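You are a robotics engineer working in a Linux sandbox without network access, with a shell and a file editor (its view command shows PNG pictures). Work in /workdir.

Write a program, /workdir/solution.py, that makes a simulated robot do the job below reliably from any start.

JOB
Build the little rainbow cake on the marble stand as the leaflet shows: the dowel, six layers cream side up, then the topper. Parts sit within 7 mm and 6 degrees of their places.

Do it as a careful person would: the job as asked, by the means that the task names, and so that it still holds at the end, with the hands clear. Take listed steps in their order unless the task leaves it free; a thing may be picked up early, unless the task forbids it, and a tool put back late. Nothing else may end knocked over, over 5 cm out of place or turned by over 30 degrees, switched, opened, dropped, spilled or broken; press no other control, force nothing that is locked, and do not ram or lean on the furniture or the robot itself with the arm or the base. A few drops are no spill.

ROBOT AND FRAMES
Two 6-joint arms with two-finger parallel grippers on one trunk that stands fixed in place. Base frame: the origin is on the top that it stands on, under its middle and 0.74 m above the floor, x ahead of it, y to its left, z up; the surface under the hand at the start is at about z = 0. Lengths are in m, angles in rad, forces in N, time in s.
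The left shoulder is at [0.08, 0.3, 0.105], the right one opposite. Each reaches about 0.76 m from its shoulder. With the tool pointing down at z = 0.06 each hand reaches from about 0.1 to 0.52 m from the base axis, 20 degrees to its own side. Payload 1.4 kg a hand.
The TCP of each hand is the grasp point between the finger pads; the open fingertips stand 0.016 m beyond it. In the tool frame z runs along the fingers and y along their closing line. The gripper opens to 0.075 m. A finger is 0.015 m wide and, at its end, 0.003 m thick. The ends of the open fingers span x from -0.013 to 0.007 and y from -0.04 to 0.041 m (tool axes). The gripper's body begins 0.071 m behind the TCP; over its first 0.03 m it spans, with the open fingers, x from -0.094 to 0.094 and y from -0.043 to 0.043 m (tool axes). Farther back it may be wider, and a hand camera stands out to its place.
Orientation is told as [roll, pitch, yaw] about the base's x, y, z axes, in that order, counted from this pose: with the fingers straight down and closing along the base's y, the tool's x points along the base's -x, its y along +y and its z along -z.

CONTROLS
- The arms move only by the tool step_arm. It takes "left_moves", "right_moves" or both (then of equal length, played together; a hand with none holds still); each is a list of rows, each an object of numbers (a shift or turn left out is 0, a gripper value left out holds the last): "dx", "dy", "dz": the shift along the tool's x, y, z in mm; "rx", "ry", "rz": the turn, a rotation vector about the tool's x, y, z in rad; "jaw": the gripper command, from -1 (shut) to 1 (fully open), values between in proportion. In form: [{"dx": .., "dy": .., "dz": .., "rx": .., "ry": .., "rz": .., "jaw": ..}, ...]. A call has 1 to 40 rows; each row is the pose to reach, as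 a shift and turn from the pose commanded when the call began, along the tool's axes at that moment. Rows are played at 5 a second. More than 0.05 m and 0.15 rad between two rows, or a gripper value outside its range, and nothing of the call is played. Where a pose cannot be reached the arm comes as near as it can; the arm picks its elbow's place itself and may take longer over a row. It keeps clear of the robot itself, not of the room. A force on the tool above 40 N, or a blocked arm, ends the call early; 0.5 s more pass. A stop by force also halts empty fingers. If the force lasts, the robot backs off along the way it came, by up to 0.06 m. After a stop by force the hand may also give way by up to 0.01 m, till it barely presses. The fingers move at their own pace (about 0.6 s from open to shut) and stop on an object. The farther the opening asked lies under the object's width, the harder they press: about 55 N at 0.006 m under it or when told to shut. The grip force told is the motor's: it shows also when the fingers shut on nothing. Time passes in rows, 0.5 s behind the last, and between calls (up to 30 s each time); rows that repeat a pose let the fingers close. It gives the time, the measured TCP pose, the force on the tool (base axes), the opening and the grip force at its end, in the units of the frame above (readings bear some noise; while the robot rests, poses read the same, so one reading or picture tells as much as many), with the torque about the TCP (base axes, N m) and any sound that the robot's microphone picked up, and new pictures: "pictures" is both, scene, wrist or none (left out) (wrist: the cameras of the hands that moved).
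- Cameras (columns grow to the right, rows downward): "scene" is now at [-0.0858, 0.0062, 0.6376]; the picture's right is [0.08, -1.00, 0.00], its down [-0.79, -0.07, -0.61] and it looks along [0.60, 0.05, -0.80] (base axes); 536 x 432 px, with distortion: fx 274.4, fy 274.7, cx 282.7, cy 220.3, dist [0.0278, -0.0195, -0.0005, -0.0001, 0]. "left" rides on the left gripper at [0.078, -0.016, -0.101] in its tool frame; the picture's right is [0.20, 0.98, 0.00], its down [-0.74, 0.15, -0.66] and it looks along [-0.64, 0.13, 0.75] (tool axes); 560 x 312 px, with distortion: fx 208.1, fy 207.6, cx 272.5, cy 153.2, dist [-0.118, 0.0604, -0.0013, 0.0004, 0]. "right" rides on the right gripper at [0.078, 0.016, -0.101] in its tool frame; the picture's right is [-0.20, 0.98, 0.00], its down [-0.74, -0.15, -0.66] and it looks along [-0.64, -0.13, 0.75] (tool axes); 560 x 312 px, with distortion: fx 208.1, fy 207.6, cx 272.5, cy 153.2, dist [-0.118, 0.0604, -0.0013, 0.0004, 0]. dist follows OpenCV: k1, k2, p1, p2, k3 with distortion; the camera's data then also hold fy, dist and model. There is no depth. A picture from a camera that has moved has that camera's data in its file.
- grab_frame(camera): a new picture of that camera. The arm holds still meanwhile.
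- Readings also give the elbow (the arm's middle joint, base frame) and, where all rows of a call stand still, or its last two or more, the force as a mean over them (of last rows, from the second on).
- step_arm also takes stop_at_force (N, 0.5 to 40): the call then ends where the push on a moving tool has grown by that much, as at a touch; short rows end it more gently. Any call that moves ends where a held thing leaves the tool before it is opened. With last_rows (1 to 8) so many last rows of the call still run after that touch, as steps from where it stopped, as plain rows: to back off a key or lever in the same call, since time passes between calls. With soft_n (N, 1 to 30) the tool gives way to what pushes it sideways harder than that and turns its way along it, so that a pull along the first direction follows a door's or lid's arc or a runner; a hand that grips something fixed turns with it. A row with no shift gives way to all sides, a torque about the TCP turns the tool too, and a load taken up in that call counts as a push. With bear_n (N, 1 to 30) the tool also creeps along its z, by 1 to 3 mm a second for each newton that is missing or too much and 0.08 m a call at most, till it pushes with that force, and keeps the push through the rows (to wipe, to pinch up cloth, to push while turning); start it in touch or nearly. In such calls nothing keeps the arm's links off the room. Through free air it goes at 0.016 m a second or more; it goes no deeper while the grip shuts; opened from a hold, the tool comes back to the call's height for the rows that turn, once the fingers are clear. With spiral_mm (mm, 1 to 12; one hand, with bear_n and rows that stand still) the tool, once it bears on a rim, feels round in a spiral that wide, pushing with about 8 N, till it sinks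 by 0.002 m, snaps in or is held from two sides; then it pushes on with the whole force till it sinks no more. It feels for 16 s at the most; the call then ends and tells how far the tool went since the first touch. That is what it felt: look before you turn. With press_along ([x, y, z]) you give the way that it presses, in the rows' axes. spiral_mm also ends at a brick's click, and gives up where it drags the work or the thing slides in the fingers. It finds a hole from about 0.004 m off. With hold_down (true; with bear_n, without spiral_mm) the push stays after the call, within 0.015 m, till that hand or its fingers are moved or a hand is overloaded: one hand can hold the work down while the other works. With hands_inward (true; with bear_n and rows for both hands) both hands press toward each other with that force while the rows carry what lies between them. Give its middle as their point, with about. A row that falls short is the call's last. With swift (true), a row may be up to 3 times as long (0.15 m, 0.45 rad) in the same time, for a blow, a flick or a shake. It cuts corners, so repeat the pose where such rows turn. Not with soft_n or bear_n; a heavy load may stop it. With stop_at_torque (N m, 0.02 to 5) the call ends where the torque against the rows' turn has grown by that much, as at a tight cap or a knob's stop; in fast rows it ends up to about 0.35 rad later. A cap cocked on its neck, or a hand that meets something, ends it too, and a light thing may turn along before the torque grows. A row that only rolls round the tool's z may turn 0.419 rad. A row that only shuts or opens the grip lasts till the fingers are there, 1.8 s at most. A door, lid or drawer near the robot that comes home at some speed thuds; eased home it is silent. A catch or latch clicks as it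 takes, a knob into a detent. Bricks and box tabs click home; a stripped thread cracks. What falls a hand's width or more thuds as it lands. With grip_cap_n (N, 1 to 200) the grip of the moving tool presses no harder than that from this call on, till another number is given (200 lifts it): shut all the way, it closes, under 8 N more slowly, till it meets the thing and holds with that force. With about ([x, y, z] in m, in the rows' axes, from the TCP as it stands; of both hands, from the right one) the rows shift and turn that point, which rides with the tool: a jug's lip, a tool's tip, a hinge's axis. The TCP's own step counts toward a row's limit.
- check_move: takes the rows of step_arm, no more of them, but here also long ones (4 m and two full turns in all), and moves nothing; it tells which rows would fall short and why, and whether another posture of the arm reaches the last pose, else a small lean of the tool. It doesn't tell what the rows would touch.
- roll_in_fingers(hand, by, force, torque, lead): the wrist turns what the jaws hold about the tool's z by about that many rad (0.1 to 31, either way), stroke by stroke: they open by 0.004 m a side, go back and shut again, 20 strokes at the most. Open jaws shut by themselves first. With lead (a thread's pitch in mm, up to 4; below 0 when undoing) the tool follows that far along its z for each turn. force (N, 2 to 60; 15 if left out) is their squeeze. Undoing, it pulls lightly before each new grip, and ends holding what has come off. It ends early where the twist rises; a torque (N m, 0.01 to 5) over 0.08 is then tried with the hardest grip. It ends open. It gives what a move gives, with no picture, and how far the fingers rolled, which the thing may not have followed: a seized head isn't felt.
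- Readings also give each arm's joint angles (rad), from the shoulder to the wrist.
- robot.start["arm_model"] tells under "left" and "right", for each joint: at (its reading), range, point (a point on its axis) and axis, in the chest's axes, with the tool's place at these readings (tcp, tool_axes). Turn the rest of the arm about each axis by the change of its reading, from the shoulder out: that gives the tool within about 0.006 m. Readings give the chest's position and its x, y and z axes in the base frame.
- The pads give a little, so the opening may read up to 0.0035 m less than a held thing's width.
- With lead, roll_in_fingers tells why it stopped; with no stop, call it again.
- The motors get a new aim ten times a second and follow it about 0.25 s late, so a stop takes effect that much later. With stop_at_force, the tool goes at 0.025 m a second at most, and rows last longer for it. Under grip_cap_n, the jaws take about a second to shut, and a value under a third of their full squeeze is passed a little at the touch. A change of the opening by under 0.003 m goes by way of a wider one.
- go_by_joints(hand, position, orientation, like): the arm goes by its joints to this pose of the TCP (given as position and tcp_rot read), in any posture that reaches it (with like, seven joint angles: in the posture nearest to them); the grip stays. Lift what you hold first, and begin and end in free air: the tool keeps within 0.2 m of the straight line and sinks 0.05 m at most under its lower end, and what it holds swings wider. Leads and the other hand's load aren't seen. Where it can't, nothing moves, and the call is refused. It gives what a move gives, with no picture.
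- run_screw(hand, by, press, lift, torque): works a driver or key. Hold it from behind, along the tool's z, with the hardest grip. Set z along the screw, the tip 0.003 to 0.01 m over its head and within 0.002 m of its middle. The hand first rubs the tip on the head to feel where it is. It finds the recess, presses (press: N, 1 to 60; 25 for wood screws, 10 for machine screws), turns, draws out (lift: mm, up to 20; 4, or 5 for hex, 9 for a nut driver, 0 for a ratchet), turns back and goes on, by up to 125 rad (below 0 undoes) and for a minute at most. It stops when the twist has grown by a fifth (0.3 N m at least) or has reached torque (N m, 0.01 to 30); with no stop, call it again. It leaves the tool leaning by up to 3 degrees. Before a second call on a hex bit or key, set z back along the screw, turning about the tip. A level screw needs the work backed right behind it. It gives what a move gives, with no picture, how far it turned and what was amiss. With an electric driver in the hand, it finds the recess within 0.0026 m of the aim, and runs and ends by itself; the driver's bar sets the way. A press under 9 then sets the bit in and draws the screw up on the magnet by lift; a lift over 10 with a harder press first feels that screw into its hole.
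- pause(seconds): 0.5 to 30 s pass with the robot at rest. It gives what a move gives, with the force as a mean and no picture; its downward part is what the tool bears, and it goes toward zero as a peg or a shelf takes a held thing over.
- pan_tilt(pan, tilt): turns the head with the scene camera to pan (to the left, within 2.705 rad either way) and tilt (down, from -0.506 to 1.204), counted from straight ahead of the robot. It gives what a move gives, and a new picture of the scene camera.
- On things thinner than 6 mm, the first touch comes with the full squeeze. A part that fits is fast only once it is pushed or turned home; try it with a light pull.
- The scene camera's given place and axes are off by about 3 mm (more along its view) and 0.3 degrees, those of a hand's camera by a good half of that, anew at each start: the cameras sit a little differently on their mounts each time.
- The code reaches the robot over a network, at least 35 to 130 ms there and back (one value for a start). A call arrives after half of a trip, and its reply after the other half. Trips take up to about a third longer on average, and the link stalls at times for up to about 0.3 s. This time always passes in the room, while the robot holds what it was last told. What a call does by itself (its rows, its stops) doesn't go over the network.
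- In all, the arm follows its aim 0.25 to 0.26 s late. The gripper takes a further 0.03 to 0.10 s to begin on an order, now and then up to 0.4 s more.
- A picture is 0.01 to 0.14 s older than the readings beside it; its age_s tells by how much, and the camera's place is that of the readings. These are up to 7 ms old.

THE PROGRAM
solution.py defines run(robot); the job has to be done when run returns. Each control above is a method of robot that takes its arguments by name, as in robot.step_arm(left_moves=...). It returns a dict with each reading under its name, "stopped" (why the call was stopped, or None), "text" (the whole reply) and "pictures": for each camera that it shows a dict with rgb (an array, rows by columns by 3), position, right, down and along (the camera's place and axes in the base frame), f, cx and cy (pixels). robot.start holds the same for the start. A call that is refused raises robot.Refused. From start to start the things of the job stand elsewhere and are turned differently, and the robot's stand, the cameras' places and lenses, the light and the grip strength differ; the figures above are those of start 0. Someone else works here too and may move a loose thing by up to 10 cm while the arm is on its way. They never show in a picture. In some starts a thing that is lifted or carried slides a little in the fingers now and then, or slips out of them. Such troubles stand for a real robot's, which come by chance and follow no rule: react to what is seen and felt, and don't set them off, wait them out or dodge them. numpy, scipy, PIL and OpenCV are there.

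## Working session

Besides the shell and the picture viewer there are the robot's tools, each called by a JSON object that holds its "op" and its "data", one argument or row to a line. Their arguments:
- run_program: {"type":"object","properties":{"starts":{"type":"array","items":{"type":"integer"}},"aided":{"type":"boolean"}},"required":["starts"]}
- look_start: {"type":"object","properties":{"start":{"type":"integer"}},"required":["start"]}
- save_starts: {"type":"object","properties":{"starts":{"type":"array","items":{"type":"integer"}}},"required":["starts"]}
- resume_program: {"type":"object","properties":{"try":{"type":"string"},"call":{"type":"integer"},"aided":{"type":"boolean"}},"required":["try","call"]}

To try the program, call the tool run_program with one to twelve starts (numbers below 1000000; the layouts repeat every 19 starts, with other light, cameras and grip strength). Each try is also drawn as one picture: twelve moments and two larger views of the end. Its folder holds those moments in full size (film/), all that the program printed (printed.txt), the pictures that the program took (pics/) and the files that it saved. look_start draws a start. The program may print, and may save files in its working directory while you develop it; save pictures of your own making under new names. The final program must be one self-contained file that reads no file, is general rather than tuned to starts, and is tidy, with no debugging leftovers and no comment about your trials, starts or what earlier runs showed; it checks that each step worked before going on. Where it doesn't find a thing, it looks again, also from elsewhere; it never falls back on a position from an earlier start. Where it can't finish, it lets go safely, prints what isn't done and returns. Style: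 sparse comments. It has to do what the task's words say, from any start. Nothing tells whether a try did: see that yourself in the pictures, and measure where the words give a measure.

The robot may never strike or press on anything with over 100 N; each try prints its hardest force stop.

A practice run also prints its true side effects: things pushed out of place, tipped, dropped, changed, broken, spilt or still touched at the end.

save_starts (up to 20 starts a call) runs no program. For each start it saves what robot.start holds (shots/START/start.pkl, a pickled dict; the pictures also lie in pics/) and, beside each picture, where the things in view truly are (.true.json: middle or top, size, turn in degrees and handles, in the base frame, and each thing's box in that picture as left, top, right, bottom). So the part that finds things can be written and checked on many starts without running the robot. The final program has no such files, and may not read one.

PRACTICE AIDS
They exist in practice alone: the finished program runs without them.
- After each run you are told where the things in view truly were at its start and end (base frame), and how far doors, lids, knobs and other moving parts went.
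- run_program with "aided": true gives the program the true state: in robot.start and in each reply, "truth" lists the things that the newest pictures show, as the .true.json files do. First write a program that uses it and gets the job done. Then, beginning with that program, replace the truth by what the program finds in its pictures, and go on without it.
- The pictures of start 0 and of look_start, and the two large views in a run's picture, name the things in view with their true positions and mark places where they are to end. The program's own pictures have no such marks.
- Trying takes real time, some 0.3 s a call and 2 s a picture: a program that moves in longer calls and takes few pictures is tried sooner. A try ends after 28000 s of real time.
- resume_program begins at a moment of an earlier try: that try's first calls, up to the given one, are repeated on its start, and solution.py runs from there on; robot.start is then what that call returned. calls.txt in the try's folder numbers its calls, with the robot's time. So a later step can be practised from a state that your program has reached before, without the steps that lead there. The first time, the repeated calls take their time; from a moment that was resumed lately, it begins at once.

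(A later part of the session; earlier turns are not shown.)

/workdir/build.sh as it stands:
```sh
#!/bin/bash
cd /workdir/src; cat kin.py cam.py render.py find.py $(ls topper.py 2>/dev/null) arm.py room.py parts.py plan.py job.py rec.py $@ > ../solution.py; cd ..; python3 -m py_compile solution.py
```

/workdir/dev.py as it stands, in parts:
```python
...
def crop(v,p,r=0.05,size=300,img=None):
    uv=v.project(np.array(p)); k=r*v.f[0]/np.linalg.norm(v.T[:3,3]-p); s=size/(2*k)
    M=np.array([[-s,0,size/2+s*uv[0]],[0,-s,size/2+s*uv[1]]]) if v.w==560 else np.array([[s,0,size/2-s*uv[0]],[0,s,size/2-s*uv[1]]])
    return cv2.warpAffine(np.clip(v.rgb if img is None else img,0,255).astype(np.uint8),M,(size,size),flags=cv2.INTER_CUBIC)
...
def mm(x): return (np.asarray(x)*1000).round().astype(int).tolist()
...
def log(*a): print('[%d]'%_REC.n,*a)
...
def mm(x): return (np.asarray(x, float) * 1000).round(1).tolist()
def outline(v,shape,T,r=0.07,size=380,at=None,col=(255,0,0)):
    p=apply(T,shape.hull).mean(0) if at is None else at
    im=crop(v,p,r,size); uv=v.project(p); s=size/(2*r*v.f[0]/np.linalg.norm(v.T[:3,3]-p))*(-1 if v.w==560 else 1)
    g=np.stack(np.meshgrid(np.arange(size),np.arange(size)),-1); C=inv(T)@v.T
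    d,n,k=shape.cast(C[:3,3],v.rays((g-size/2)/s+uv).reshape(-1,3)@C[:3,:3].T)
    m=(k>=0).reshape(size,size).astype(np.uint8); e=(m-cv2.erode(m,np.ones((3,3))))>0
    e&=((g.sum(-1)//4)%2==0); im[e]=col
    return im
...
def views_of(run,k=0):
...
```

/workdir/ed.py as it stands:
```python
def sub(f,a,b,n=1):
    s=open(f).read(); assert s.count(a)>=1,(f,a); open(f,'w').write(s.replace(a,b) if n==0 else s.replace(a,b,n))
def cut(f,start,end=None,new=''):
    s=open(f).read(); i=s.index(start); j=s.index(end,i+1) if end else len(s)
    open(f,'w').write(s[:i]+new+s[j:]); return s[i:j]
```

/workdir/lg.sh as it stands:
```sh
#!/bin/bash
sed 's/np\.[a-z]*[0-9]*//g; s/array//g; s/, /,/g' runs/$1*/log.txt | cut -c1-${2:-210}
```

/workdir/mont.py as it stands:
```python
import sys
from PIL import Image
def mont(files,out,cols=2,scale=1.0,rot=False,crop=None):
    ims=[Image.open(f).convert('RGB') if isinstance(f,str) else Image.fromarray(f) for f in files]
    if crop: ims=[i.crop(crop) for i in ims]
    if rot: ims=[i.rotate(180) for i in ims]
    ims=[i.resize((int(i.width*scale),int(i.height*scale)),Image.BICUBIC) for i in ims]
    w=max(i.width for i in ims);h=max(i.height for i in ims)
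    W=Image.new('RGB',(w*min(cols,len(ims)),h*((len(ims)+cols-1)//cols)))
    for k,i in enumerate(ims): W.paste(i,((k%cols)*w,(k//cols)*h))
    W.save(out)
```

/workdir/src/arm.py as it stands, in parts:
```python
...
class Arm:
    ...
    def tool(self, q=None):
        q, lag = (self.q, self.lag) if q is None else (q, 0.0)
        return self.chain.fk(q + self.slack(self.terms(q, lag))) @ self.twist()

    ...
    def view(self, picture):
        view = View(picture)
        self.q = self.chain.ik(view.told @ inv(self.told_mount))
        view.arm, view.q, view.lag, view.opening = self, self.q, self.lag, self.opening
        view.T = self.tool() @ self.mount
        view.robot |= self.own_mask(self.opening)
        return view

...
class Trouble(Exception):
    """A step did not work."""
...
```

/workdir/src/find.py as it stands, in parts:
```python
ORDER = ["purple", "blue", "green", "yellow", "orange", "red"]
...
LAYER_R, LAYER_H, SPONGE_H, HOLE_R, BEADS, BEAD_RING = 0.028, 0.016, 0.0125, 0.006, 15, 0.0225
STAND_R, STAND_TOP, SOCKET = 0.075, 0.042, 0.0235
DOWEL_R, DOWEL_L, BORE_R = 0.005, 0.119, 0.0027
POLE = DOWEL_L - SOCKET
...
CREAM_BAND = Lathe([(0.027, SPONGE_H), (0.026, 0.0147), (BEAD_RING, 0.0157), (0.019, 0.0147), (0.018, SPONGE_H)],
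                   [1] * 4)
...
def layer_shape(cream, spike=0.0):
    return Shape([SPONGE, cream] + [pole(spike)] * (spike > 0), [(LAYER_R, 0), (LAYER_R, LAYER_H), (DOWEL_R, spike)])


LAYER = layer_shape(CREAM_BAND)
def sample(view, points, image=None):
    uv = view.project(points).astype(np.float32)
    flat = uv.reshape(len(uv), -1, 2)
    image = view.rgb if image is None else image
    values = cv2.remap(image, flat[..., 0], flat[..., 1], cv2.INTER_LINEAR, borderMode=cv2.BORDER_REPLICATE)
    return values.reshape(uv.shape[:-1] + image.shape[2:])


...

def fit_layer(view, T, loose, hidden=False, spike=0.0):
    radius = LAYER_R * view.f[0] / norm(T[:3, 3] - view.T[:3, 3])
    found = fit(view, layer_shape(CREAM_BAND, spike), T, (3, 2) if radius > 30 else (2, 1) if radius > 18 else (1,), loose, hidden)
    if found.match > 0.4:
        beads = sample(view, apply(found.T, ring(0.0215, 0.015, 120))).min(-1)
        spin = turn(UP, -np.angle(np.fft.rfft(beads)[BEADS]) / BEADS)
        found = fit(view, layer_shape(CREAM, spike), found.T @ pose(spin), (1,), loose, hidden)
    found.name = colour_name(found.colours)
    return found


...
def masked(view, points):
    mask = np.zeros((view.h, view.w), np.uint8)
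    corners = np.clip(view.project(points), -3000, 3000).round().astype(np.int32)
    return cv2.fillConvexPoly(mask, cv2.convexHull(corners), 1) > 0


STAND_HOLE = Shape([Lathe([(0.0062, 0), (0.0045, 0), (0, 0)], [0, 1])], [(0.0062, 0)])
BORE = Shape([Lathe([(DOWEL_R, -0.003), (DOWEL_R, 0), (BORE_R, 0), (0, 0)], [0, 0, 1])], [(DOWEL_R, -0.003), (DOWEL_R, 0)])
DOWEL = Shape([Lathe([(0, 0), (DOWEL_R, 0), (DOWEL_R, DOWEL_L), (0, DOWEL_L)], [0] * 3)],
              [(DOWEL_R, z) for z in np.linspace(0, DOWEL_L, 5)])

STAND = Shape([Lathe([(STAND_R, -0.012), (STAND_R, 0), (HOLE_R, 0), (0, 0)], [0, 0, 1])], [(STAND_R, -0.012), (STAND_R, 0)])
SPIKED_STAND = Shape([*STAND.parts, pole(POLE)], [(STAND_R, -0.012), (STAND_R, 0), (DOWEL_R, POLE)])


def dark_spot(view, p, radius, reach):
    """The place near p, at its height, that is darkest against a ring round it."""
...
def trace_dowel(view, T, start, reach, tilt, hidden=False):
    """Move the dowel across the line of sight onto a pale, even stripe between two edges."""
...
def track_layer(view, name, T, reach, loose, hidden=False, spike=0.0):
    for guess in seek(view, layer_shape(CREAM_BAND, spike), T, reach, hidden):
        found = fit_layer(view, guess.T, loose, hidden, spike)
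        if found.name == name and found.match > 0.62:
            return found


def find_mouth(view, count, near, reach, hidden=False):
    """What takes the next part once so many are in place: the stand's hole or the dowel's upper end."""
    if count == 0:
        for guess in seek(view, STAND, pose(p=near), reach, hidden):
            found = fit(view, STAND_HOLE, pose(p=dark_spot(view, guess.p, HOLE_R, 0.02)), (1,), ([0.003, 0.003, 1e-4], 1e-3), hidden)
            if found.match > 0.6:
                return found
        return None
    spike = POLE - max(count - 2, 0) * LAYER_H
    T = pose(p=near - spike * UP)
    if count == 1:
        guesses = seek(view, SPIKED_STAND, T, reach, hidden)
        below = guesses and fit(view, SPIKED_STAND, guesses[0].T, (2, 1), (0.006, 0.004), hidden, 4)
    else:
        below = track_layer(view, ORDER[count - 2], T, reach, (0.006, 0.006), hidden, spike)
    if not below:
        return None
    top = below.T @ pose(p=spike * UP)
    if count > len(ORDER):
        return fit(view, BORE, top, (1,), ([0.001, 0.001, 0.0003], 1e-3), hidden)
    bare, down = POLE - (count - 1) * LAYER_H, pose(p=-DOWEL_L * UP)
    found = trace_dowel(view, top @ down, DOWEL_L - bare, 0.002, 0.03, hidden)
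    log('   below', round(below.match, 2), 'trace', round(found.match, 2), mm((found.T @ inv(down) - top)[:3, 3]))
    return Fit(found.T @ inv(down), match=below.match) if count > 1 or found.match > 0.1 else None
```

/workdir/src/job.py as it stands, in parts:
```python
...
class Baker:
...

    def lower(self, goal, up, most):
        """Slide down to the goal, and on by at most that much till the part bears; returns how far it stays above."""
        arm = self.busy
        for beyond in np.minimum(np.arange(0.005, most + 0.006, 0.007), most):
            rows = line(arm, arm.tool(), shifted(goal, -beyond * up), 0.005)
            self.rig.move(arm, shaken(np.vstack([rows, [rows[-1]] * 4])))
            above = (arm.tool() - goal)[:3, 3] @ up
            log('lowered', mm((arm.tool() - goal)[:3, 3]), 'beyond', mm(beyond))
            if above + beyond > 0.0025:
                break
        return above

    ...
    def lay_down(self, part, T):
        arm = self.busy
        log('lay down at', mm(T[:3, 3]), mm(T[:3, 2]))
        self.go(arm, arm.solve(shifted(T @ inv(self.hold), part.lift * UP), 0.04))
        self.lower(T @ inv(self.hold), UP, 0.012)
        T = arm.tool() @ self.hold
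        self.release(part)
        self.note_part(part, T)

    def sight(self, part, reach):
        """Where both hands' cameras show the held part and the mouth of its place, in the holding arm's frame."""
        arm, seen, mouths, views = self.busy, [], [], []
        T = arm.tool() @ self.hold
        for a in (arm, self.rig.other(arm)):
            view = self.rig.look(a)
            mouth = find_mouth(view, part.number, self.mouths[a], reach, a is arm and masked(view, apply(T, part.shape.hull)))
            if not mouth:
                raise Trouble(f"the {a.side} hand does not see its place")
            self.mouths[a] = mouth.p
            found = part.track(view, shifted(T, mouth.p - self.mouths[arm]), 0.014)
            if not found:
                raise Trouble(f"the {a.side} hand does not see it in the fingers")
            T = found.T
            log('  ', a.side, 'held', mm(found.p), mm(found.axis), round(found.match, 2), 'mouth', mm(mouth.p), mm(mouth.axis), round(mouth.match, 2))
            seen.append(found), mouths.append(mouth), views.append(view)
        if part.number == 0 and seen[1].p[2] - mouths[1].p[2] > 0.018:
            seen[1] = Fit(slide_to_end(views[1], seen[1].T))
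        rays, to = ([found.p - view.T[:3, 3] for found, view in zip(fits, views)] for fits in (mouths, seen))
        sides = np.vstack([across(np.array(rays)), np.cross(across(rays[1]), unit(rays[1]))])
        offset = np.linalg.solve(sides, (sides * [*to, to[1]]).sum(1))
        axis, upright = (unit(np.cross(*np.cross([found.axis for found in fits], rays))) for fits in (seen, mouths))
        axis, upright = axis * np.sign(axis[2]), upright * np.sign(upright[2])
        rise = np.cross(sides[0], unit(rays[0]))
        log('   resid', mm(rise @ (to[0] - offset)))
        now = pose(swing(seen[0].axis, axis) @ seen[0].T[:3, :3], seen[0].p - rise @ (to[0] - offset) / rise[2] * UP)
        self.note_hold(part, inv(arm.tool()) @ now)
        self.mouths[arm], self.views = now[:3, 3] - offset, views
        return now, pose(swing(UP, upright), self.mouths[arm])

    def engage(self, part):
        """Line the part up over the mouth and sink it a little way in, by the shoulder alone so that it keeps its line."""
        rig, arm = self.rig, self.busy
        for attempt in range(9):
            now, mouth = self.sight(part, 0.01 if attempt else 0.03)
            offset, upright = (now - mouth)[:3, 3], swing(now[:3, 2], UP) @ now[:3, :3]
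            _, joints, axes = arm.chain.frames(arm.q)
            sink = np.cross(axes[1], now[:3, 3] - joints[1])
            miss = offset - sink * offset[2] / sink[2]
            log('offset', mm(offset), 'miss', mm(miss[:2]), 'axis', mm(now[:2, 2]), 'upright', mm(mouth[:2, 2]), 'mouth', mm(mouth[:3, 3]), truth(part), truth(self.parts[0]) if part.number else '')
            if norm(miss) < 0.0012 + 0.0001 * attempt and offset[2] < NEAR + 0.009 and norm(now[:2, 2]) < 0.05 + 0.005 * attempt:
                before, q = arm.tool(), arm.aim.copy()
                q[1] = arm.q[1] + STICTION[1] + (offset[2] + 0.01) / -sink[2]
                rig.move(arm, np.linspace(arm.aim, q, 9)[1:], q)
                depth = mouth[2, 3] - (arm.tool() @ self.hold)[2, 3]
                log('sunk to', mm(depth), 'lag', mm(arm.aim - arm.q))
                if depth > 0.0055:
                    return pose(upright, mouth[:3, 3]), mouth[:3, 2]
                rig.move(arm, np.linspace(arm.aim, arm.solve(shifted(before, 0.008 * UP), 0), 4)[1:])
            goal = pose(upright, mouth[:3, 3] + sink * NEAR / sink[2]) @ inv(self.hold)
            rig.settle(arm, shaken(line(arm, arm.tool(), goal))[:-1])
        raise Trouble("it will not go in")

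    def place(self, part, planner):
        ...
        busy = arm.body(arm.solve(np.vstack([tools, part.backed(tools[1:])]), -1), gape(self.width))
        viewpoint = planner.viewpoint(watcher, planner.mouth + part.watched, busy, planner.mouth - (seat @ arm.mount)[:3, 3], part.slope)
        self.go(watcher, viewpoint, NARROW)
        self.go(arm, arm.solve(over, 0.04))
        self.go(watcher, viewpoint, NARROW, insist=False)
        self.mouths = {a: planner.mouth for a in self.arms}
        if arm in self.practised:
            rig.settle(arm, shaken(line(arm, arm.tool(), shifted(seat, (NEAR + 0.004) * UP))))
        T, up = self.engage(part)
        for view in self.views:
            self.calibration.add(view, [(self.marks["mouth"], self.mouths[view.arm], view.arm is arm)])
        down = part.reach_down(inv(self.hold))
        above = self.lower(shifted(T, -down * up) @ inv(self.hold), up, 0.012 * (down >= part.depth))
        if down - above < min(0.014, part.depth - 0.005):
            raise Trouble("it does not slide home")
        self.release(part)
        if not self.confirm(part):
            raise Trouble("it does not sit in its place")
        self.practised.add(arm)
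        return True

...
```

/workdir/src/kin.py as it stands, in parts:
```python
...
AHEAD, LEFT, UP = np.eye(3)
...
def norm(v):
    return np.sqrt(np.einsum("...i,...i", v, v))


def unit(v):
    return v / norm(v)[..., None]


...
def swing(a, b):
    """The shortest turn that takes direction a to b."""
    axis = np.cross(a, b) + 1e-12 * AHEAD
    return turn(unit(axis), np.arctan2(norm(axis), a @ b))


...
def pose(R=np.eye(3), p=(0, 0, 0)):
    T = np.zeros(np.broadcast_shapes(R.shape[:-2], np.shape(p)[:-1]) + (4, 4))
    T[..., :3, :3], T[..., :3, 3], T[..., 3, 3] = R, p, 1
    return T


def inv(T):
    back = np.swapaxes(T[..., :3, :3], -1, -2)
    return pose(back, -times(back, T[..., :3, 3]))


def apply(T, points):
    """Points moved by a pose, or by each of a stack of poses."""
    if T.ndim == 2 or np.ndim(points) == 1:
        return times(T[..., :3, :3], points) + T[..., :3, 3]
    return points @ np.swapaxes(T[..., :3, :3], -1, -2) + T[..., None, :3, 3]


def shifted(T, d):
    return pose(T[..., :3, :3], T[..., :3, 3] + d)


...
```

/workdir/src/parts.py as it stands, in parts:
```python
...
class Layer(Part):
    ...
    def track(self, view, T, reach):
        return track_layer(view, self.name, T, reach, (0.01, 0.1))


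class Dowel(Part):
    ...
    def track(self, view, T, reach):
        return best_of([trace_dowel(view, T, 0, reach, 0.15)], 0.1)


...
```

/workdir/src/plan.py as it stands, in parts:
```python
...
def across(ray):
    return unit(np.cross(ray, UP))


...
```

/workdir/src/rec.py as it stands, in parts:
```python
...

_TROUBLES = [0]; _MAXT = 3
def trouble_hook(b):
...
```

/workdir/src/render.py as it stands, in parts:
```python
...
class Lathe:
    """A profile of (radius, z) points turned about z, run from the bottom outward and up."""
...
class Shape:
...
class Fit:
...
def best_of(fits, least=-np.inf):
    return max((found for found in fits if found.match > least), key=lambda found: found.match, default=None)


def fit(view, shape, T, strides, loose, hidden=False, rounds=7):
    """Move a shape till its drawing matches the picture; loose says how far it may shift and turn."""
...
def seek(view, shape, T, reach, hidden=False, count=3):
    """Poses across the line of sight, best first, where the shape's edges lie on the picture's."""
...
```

```bash
cd /workdir && python3 - <<'EOF'
from ed import *
cut('src/find.py','def find_mouth(',None,'''def find_socket(view, near, reach, hidden):
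    for guess in seek(view, STAND, pose(p=near), reach, hidden):
        found = fit(view, STAND_HOLE, pose(p=dark_spot(view, guess.p, HOLE_R, 0.02)), (1,), ([0.003, 0.003, 1e-4], 1e-3), hidden)
        if found.match > 0.6:
            return found


def find_bare_top(view, near, reach, hidden):
    guess = best_of(seek(view, SPIKED_STAND, pose(p=near - POLE * UP), reach, hidden), 0.1)
    if guess:
        top = guess.p + POLE * UP
        if not sample(view, top[None], (view.robot | hidden) * 1.0):
            return Fit(fit(view, BARE_TOP, pose(p=top), (1,), (0.003, 1e-3), hidden).T, guess.match)
        return Fit(pose(p=near if norm(top - near) < 0.006 else top), guess.match)


def find_mouth(view, count, near, reach, hidden=False):
    """What takes the next part once so many are in place: the stand's hole or the dowel's upper end."""
    if count == 0:
        return find_socket(view, near, reach, hidden)
    bare, down = POLE - (count - 1) * LAYER_H, pose(p=-DOWEL_L * UP)
    if count == 1:
        top = find_bare_top(view, near, reach, hidden)
    else:
        spike = bare + LAYER_H
        below = track_layer(view, ORDER[count - 2], pose(p=near - spike * UP), reach, (0.006, 0.006), hidden, spike)
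        top = below and Fit(below.T @ pose(p=spike * UP), below.match)
    if top and count > len(ORDER):
        return fit(view, BORE, top.T, (1,), ([0.001, 0.001, 0.0003], 1e-3), hidden)
    return top and Fit(trace_dowel(view, top.T @ down, DOWEL_L - bare, 0.003, 0.03, hidden).T @ inv(down), top.match)
''')
cut('src/find.py','BORE = Shape','DOWEL = Shape','''BORE, BARE_TOP = (Shape([Lathe([(DOWEL_R, z), (DOWEL_R, 0), (BORE_R, 0), (0, 0)], [0, 0, 1])], [(DOWEL_R, z), (DOWEL_R, 0)])
                  for z in (-0.003, -0.02))
''')
sub('src/find.py',''')])


STAND = Shape''',''')])
STAND = Shape''')
sub('src/find.py','-0.012), (STAND_R, 0)','-0.009), (STAND_R, 0)',0)
cut('src/job.py','''            mouth = find_mouth(view, part.number, self.mouths[a]''',"            log('  ', a.side",'''            found = part.track(view, shifted(T, self.mouths[a] - self.mouths[arm]), 0.014 if a is arm else reach + 0.004)
            if not found:
                raise Trouble(f"the {a.side} hand does not see it in the fingers")
            T, hull = found.T, apply(found.T, part.shape.hull)
            mouth = find_mouth(view, part.number, self.mouths[a], reach, ndimage.binary_dilation(masked(view, hull), iterations=3))
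            if not mouth:
                raise Trouble(f"the {a.side} hand does not see its place")
            self.mouths[a] = mouth.p
''')
EOF
cat > t31.py <<'EOF'
from dev import *
import re
b,V=views_of('013_start8',1); ims=[]
held={}
for l in open('runs/013_start8/log.txt'):
    m=re.match(r'\[(\d+) .* held (\[.*?\])',l)
    if m: held[int(m[1])]=np.array(eval(m[2]))/1000
held[48]=np.array([.397,-.045,.146])
for seq in [(35,),(44,47),(55,58,61,64,67,70),(45,48),(56,59,62,65,68,71),(81,84)]:
  near=np.array([.395,-.0514,.139])
  for n in seq:
    v=V[n]; f=n in held and b.parts[1].track(v,pose(p=held[n]+[.005,-.01,.008]),.03)
    hid=bool(f) and ndimage.binary_dilation(masked(v,apply(f.T,LAYER.hull)),iterations=3)
    m=find_mouth(v,1,near,.02,hid); near=m.p
    print(n,mm(m.p),mm(m.axis[:2]),round(m.match,2),f and (mm(f.p),mm(f.axis[:2]),round(float(f.match),2)))
    if n in(35,44,55,45,56,81): ims.append(outline(v,BARE_TOP,m.T,.04,300))
v=V[48]
for g in seek(v,LAYER,pose(p=held[48]),.014):
    f=fit_layer(v,g.T,(.01,.1)); print(mm(g.p),g.match,mm(f.p),f.match,f.name,f.colours); ims.append(outline(v,LAYER,f.T,.05,300))
ims.append(crop(v,held[48],.05,300,np.where(v.robot[...,None],[0,0,255],v.rgb)))
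mont(ims,'v/a.png',5,1)
EOF
python3 t31.py | sed 's/np\.[a-z]*[0-9]*//g'
```

```text
35 [401.5, -52.4, 136.6] [-0.3, -0.2] 0.43 False
44 [404.7, -55.1, 138.0] [6.3, 7.5] 0.25 ([395.2, -40.7, 176.5], [-24.7, 1.5], 0.89)
47 [405.6, -54.1, 138.0] [0.0, -0.0] 0.17 ([397.4, -41.3, 152.7], [-5.4, 22.9], 0.89)
55 [397.0, -49.0, 139.0] [-5.2, -6.0] 0.29 ([384.9, -37.4, 168.1], [18.2, -8.1], 0.88)
58 [398.1, -47.9, 139.0] [2.7, 3.0] 0.28 ([397.6, -43.9, 155.7], [-34.8, 42.6], 0.89)
61 [398.2, -47.7, 139.0] [3.7, 4.7] 0.29 ([394.1, -46.8, 147.1], [6.2, -19.2], 0.89)
64 [397.8, -48.2, 139.0] [1.3, 1.5] 0.3 ([398.7, -44.1, 150.6], [-43.6, 47.2], 0.89)
67 [397.5, -48.6, 139.0] [-2.4, -3.2] 0.29 ([396.3, -49.8, 145.9], [-18.7, -1.1], 0.89)
70 [398.2, -47.6, 139.0] [2.4, 3.2] 0.26 ([394.4, -49.5, 146.2], [-11.3, -6.6], 0.89)
45 [394.3, -49.3, 140.4] [8.0, -1.1] 0.26 ([397.9, -20.5, 162.4], [-20.7, -30.2], 0.83)
48 [395.0, -41.9, 135.7] [2.0, -0.4] 0.26 None
56 [393.6, -45.2, 136.3] [-7.8, 1.0] 0.27 ([382.0, -31.3, 158.6], [50.3, -64.4], 0.85)
59 [393.6, -45.2, 136.3] [2.0, -0.3] 0.32 ([395.2, -37.4, 145.4], [-39.9, -20.1], 0.79)
62 [393.8, -45.2, 136.3] [4.0, -0.5] 0.32 ([390.8, -40.0, 135.7], [44.5, -75.8], 0.86)
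65 [393.7, -45.2, 136.3] [2.0, -0.3] 0.31 ([395.6, -38.2, 141.4], [-28.7, -27.3], 0.87)
68 [393.7, -45.2, 136.3] [2.0, -0.3] 0.31 ([394.3, -41.6, 134.1], [-5.3, -40.0], 0.85)
71 [394.1, -45.2, 136.3] [6.0, -0.7] 0.31 ([391.9, -42.0, 134.2], [-4.0, -33.5], 0.86)
81 [393.0, -46.9, 137.3] [-0.1, 0.0] 0.29 ([384.2, -43.6, 157.8], [29.8, 48.0], 0.74)
84 [392.7, -46.8, 137.3] [-3.8, 1.4] 0.31 ([389.7, -39.8, 135.3], [29.2, 13.0], 0.79)
[392.9, -45.0, 144.4] 0.22934425 [397.6, -30.5, 139.5] 0.56092477 None {(0): array([71.6814, 52.4338, 77.85  ]), (1): array([97.4522, 83.2163, 87.7177]), (2): array([14.8296,  6.6189, 19.3997])}
[394.2, -49.3, 133.0] 0.06325777 [402.4, -20.3, 128.8] 0.43433556 None {(0): array([103.5673,  90.9639, 102.2378]), (1): array([65.2017, 52.2041, 70.9419]), (2): array([72.2817, 57.098 , 68.3643])}
[396.8, -41.9, 156.1] 0.05758914 [402.4, -41.3, 157.4] 0.29370466 None {(0): array([112.6949, 104.4475, 101.067 ]), (1): array([154.6583, 149.9652, 143.9056]), (2): array([131.2446, 126.6956, 122.3384])}
```

View /workdir/v/a.png

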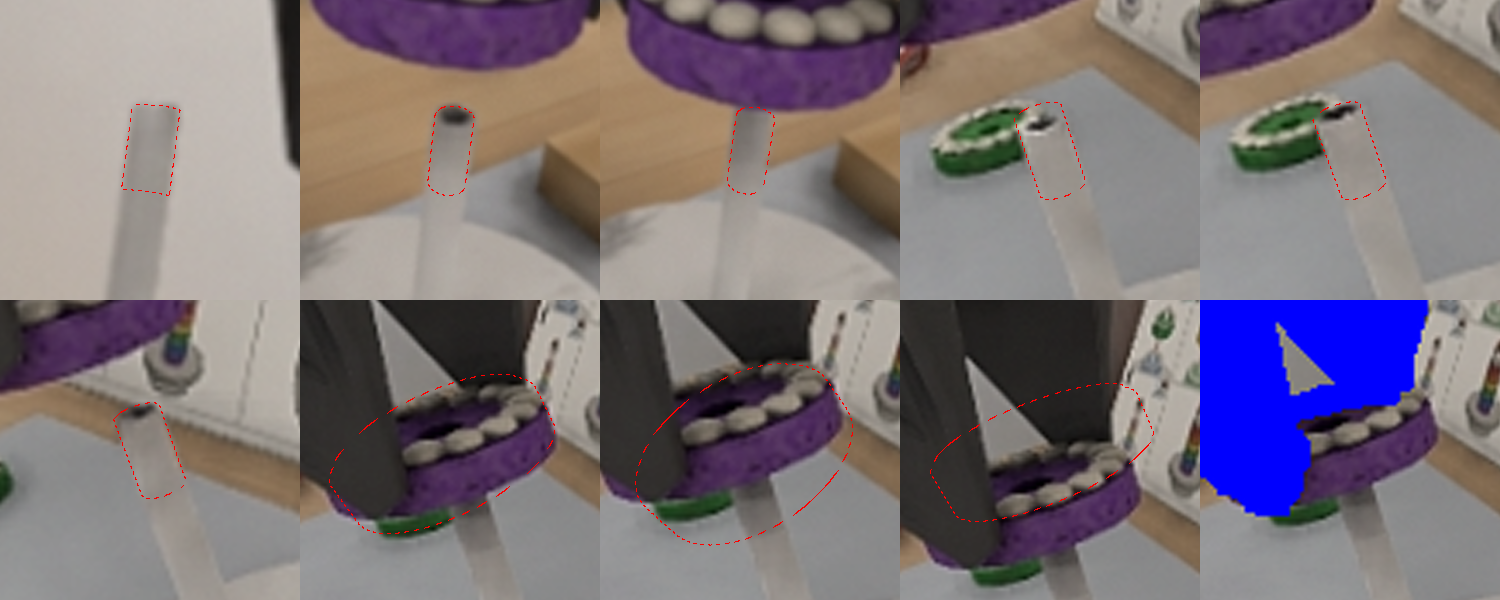

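```bash
cd /workdir && ./lg.sh 012 170 | grep -E "offset|lower|sunk|down|slid" | cut -c1-150 | head -60
```

```text
[22 40s] offset [3.9,5.1,18.3] miss [2.2,3.9] axis [6.3,5.8,1000.0] upright [0.1,0.1,1000.0] target [391.0,-53.7,42.0] lag [0.6,-4.2,-7.9,0.6,-0.2,-0.
[25 45s] offset [2.7,1.4,10.3] miss [1.6,0.6] axis [-3.6,-1.9,1000.0] upright [0.1,0.1,1000.0] target [390.2,-53.1,42.1] lag [-1.0,-0.7,-3.8,2.2,-0.1,
[28 50s] offset [1.2,2.0,9.7] miss [0.2,1.2] axis [-2.4,-1.7,1000.0] upright [0.2,0.1,1000.0] target [390.3,-53.1,42.1] lag [-1.9,-3.4,1.1,-2.2,-0.7,-
[29 52s] sunk [1.3,1.7,21.1] of 18.7 lag [-2.2,18.0,-1.7,3.6,-3.3,-2.6]
[31 55s] seated [-0.4,-0.5,2.5] down 23.5 23.5 lag [-1.2,7.1,-0.5,-2.2,-4.4,0.1]
[44 81s] offset [0.3,0.3,11.5] miss [1.1,-0.5] axis [20.8,-10.9,999.7] upright [-13.5,5.9,999.9] target [394.5,-47.4,141.0] lag [-0.0,-3.3,-18.2,6.5,-
[47 87s] offset [-1.3,1.7,6.1] miss [-1.0,1.3] axis [9.3,-10.6,999.9] upright [-12.2,7.4,999.9] target [394.8,-47.7,140.1] lag [-0.5,-6.0,-9.1,1.3,0.1
[50 92s] offset [0.4,0.7,8.1] miss [1.0,0.1] axis [-8.7,2.4,1000.0] upright [-12.2,7.4,999.9] target [395.5,-47.4,141.5] lag [1.5,-4.7,-0.8,-1.5,1.8,1
[51 96s] sunk [-0.2,1.9,17.2] of 17.1 lag [-0.6,21.3,-0.7,-1.2,-0.2,-0.2]
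[53 101s] seated [0.1,-2.6,6.9] down 92.9 95.5 lag [-1.9,12.1,0.4,5.0,0.2,-4.2]
[69 138s] offset [-3.1,-1.1,11.6] miss [-2.0,-0.2] axis [4.5,-15.9,999.9] upright [4.2,-6.8,1000.0] target [395.3,-46.1,141.8] lag [-1.1,-1.2,-6.7,1.7
[72 143s] offset [-0.7,1.0,7.1] miss [-0.1,1.5] axis [-1.7,-5.3,1000.0] upright [6.3,-10.2,999.9] target [395.5,-46.9,142.4] lag [-0.6,-4.3,-0.6,-0.9,
[75 149s] offset [0.7,-1.7,7.4] miss [1.3,-1.2] axis [4.3,17.5,999.8] upright [3.2,-5.1,1000.0] target [396.0,-46.4,142.0] lag [0.2,-3.1,-4.1,1.0,-0.9
[78 154s] offset [-0.7,-1.0,6.2] miss [-0.1,-0.6] axis [3.9,-5.2,1000.0] upright [3.2,-5.1,1000.0] target [394.9,-46.4,141.8] lag [-0.7,-6.9,-2.9,-4.5
[79 158s] sunk [-0.7,-0.6,17.3] of 15.2 lag [-0.8,17.5,-2.8,-6.4,0.4,0.1]
[81 162s] seated [-1.0,-0.9,0.4] down 79.5 79.5 lag [0.7,1.5,1.4,-6.2,1.6,0.1]
[96 196s] offset [-0.2,1.2,11.0] miss [0.7,0.4] axis [19.5,-21.2,999.6] upright [7.3,-0.8,1000.0] target [394.7,-47.6,143.4] lag [0.7,-10.0,-3.6,-2.2,
[97 200s] sunk [-1.2,1.3,18.8] of 20.0 lag [0.7,20.6,-0.7,-4.5,0.4,-2.0]
[99 204s] seated [-1.1,0.4,5.3] down 63.5 63.5 lag [-0.0,13.1,-4.3,0.3,3.2,3.7]
[112 231s] offset [1.3,-1.5,19.0] miss [3.2,0.0] axis [-1.8,2.2,1000.0] upright [1.8,15.2,999.9] target [394.9,-44.8,138.0] lag [0.2,-5.8,-1.3,0.3,0.8
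[115 236s] offset [-1.2,-0.9,5.0] miss [-0.9,-0.6] axis [14.5,-10.9,999.8] upright [-1.1,18.1,999.8] target [393.9,-44.7,138.8] lag [-0.1,-7.5,-5.5,-1
[118 242s] offset [-0.0,-0.6,10.0] miss [0.8,0.1] axis [-4.6,0.4,1000.0] upright [-4.0,21.0,999.8] target [395.3,-45.0,138.6] lag [1.6,-2.0,-2.8,-0.1,
[119 246s] sunk [-0.7,-0.8,21.0] of 19.0 lag [0.7,17.0,-3.9,-1.8,-0.4,0.6]
[121 249s] seated [-1.1,1.3,5.1] down 47.5 47.5 lag [-0.6,13.8,-6.2,4.9,7.0,1.9]
[135 283s] offset [-0.3,-1.5,21.4] miss [2.0,0.2] axis [3.8,-6.8,1000.0] upright [-1.3,8.6,1000.0] target [393.6,-45.7,137.3] lag [0.2,-2.2,-9.0,3.4,0
[138 288s] offset [-1.1,-1.3,7.8] miss [-0.5,-0.8] axis [15.7,12.9,999.8] upright [0.2,4.8,1000.0] target [394.2,-45.9,137.0] lag [0.9,-2.4,-8.6,0.6,-
[139 292s] sunk [-0.4,-1.3,20.2] of 16.8 lag [-0.6,15.0,-9.6,-0.3,-0.2,0.2]
[141 294s] seated [0.0,-0.0,4.3] down 31.5 31.5 lag [-0.6,10.6,-1.9,2.4,-1.7,1.9]
[154 320s] offset [6.3,-4.6,5.2] miss [6.7,-5.0] axis [33.7,-9.9,999.4] upright [23.1,-19.0,999.6] target [386.4,-41.3,147.9] lag [0.7,-10.6,-7.8,-1.8
[157 325s] offset [-2.1,1.2,7.9] miss [-1.5,0.6] axis [-5.8,2.7,1000.0] upright [21.9,-20.6,999.5] target [387.3,-41.2,149.1] lag [1.5,5.2,-16.3,5.1,2
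[160 331s] offset [-1.1,0.9,7.6] miss [-0.5,0.3] axis [-3.5,-2.6,1000.0] upright [24.4,-17.5,999.5] target [386.1,-42.2,148.7] lag [-3.4,-1.9,-9.2,-0.
[161 334s] sunk [-1.4,1.0,13.6] of 16.6 lag [-2.9,27.1,-8.7,0.2,-3.2,0.2]
[163 336s] seated [4.0,-2.6,11.6] down 15.5 15.5 lag [1.4,11.4,10.5,12.1,-0.2,0.7]
```

```bash
cd /workdir && python3 - <<'EOF'
from ed import *
cut('src/find.py','def fit_layer(','    if found.match > 0.4','''def fit_layer(view, T, loose, hidden=False, spike=0.0, rough=True):
    radius = LAYER_R * view.f[0] / norm(T[:3, 3] - view.T[:3, 3]) * rough
    found = fit(view, layer_shape(CREAM_BAND, spike), T, (3, 2) if radius > 30 else (2, 1) if radius > 18 else (1,), loose, hidden)
''')
EOF
cat > t32.py <<'EOF'
from dev import *
import re
b,V=views_of('013_start8',1); ims=[]
held={}
for l in open('runs/013_start8/log.txt'):
    m=re.match(r'\[(\d+) .* held (\[.*?\])',l)
    if m: held[int(m[1])]=np.array(eval(m[2]))/1000
held[48]=np.array([.397,-.040,.146]); rng=np.random.default_rng(0)
for n in (45,48,56,59,62,65,68,81,84):
    v=V[n]; ray=unit(held[n]-v.T[:3,3]); side=across(ray)
    for rough in (True,False):
        out=[]; t=time.time()
        for d in (-.015,-.007,0,.008):
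            g=seek(v,LAYER,pose(p=held[n]+d*ray+rng.normal(0,.002,3)),.014)[0]; f=fit_layer(v,g.T,(.01,.1),rough=rough)
            out.append('%4.1f %4.0f t%3.0f m%.2f%s'%((f.p-held[n])@side*1e3,(f.p-held[n])@ray*1e3,f.axis@side*1e3,f.match,' ' if f.name else '?'))
        print(n,int(rough),' | '.join(out),round((time.time()-t)/4,2))
EOF
python3 t32.py
```

```text
45 1 -1.2   -4 t -6 m0.84  | -0.8   -1 t-11 m0.82  | -0.8   -1 t-12 m0.83  | -0.9   -2 t-11 m0.82  0.11
45 0 -2.6  -13 t  7 m0.86  | -2.2  -11 t  6 m0.86  | -1.3   -4 t -5 m0.84  | -1.2   -4 t -6 m0.84  0.08
48 1 -1.3    9 t-107 m0.61  | -0.9   10 t-150 m0.56  | -0.4   14 t-217 m0.56? | -0.3   14 t-219 m0.56? 0.13
48 0 -2.5    7 t 14 m0.85  | -2.3    7 t  3 m0.86  | -2.5    6 t  9 m0.87  | -2.4    6 t  8 m0.87  0.1
56 1 -1.6    1 t 61 m0.85  | -1.5    1 t 56 m0.85  | -1.5    1 t 56 m0.86  | -1.6    1 t 61 m0.85  0.13
56 0 -1.7    0 t 59 m0.86  | -1.6    1 t 61 m0.85  | -1.5    1 t 57 m0.86  | -1.5    1 t 57 m0.86  0.1
59 1 -1.5    1 t-36 m0.79  | -1.5    1 t-36 m0.79  | -1.5    1 t-37 m0.79  | -1.4    1 t-39 m0.79  0.13
59 0 -1.5    1 t-37 m0.79  | -1.5    1 t-36 m0.79  | -1.5    1 t-36 m0.79  | -1.4    1 t-39 m0.79  0.1
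62 1 -1.2    1 t 49 m0.85  | -1.3   -0 t 50 m0.86  | -1.3    0 t 50 m0.85  | -1.2    1 t 49 m0.85  0.12
62 0 -1.3   -0 t 52 m0.86  | -1.3    0 t 52 m0.85  | -1.1    1 t 50 m0.85  | -1.2    1 t 51 m0.85  0.09
65 1 -1.5   -0 t-25 m0.88  | -1.4    0 t-27 m0.87  | -1.4    1 t-27 m0.87  | -1.4    1 t-29 m0.86  0.14
65 0 -1.3    0 t-25 m0.88  | -1.3    0 t-25 m0.88  | -1.3    0 t-25 m0.88  | -1.3   -0 t-25 m0.88  0.09
68 1 -1.1    1 t  0 m0.85  | -1.1    1 t  1 m0.85  | -1.0    2 t -2 m0.85  | -1.1    2 t -1 m0.85  0.13
68 0 -1.1    1 t  1 m0.85  | -1.1    1 t  1 m0.86  | -1.0    2 t -2 m0.85  | -1.0    2 t -0 m0.85  0.1
81 1 -0.3    0 t 14 m0.74  | -0.3    0 t 15 m0.74  | -0.4    0 t 15 m0.74  | -0.3    0 t 14 m0.74  0.11
81 0 -0.4    1 t 14 m0.75  | -0.3    0 t 14 m0.74  | -0.5    1 t 15 m0.75  | -0.5    1 t 22 m0.73  0.09
84 1 -0.4    2 t 21 m0.80  | -0.4    1 t 23 m0.80  | -0.4    2 t 21 m0.80  | -0.4    2 t 22 m0.80  0.11
84 0 -0.4    2 t 21 m0.80  | -0.4    2 t 22 m0.80  | -0.4    1 t 15 m0.81  | -0.4    2 t 23 m0.80  0.08
```

```bash
cd /workdir && python3 - <<'EOF'
from ed import *
sub('src/find.py','''    for guess in seek(view, layer_shape(CREAM_BAND, spike), T, reach, hidden):
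        found = fit_layer(view, guess.T, loose, hidden, spike)
''','''    for guess, rough in itertools.product(seek(view, layer_shape(CREAM_BAND, spike), T, reach, hidden), (False, True)):
        found = fit_layer(view, guess.T, loose, hidden, spike, rough)
''')
cut('src/job.py','        axis, upright = (unit','        rise = np.cross','''        axis, before = unit(np.cross(*np.cross([found.axis for found in seen], rays))), (arm.tool() @ self.hold)[:3, 2]
        change = axis * np.sign(axis[2]) - before
        axis = before + change * max(0.5, 1 - 0.02 / norm(change))
''')
sub('src/job.py','return now, pose(swing(UP, upright), self.mouths[arm])','return now, self.mouths[arm]')
sub('src/job.py','offset, upright = (now - mouth)[:3, 3],','offset, upright = now[:3, 3] - mouth,')
sub('src/job.py',"'upright', mm(mouth[:2, 2]), 'mouth', mm(mouth[:3, 3])","'mouth', mm(mouth)")
sub('src/job.py','depth = mouth[2, 3] -','depth = mouth[2] -')
sub('src/job.py','return pose(upright, mouth[:3, 3]), mouth[:3, 2]','return pose(upright, mouth)')
sub('src/job.py','pose(upright, mouth[:3, 3] + sink','pose(upright, mouth + sink')
sub('src/job.py','T, up = self.engage(part)','T = self.engage(part)')
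sub('src/job.py','self.lower(shifted(T, -down * up) @ inv(self.hold), up,','self.lower(shifted(T, -down * UP) @ inv(self.hold),')
sub('src/job.py','def lower(self, goal, up, most)','def lower(self, goal, most)')
sub('src/job.py','-beyond * up)','-beyond * UP)')
sub('src/job.py','(arm.tool() - goal)[:3, 3] @ up','(arm.tool() - goal)[2, 3]')
sub('src/job.py','self.lower(T @ inv(self.hold), UP, 0.012)','self.lower(T @ inv(self.hold), 0.012)')
sub('src/rec.py','_MAXT = 3','_MAXT = 2')
EOF
./build.sh; ls runs/013_start8/state*; grep -n "^35\|^ *35" runs/013_start8/calls.txt | cut -c1-100
```

```text
runs/013_start8/state_148.7.pkl
runs/013_start8/state_180.2.pkl
runs/013_start8/state_70.2.pkl
runs/013_start8/state_94.7.pkl
35:35 70.2 s grab_frame
```

{"op": "resume_program", "data": {
  "try": "013_start8",
  "call": 35,
  "aided": true
}}

```text
start 8: the program ran to its end; ended at 491 s after 208 calls; force stops 0; side effects: cake topper is still touched; picture: runs/014_start8/film.png
truly, at the start (base frame, m): marble cake stand middle [0.395, -0.053, 0.025], turned 173.0 degrees; cake dowel middle [0.451, -0.205, 0.074], turned -89.0 degrees; purple sponge layer middle [0.364, 0.126, 0.017], turned 31.0 degrees; blue sponge layer middle [0.613, -0.24, 0.008], turned -142.0 degrees; green sponge layer middle [0.418, 0.262, 0.017], turned -83.0 degrees; yellow sponge layer middle [0.443, -0.354, 0.016], turned 54.0 degrees; orange sponge layer middle [0.212, 0.173, 0.017], turned 153.0 degrees; red sponge layer middle [0.182, -0.033, 0.016], turned 171.0 degrees; rainbow topper middle [0.313, -0.211, 0.039], turned -53.0 degrees; pink sponge layer middle [0.352, -0.306, 0.016], turned -89.0 degrees; dowel rest middle [0.451, -0.235, 0.023], turned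 -89.0 degrees; brown sponge layer middle [0.257, -0.308, 0.016], turned -89.0 degrees; tea towel middle [0.285, 0.447, 0.021], its own corners [[0.403, 0.466, 0.001], [0.276, 0.52, 0.001], [0.217, 0.379, 0.001], [0.244, 0.337, 0.0]], 22% lying open; rainbow cake leaflet middle [0.624, 0.236, 0.133], turned -90.0 degrees; grey backdrop board middle [0.338, -0.036, 0.004], turned -89.0 degrees
truly, at the end (base frame, m): marble cake stand middle [0.395, -0.052, 0.025], turned 173.0 degrees; cake dowel middle [0.397, -0.052, 0.078], turned -67.0 degrees; purple sponge layer middle [0.395, -0.052, 0.05], turned 16.0 degrees; blue sponge layer middle [0.396, -0.052, 0.066], turned -154.0 degrees; green sponge layer middle [0.396, -0.052, 0.082], turned -147.0 degrees; yellow sponge layer middle [0.397, -0.051, 0.098], turned 50.0 degrees; orange sponge layer middle [0.398, -0.051, 0.114], turned 117.0 degrees; red sponge layer middle [0.4, -0.05, 0.13], turned -159.0 degrees; rainbow topper middle [0.41, -0.041, 0.162], turned -42.0 degrees; grey backdrop board middle [0.338, -0.036, 0.004], turned -89.0 degrees; dowel rest middle [0.451, -0.235, 0.023], turned -89.0 degrees; rainbow cake leaflet middle [0.624, 0.236, 0.133], turned -90.0 degrees; pink sponge layer middle [0.352, -0.306, 0.016], turned -89.0 degrees; brown sponge layer middle [0.257, -0.308, 0.016], turned -89.0 degrees; tea towel middle [0.283, 0.445, 0.02], its own corners [[0.403, 0.466, 0.001], [0.276, 0.52, 0.001], [0.216, 0.379, 0.001], [0.244, 0.336, 0.0]], 22% lying open
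topper: a move is out of reach
topper: a move is out of reach
raceback (most recent call last):
  File "solution.py", line 1870, in run
    if robot.start['t'] > 1: resumed(Recorder(robot)).build()
                             ~~~~~~~~~~~~~~~~~~~~~~~~~~~~~~^^
  File "solution.py", line 1821, in build
    if not self.add(part):
           ~~~~~~~~^^^^^^
  File "solution.py", line 1812, in add
    trouble_hook(self)
    ~~~~~~~~~~~~^^^^^^
  File "solution.py", line 1896, in trouble_hook
    if _TROUBLES[0] >= _MAXT: raise RuntimeError('too many troubles')
                              ^^^^^^^^^^^^^^^^^^^^^^^^^^^^^^^^^^^^^^^
RuntimeError: too many troubles
```

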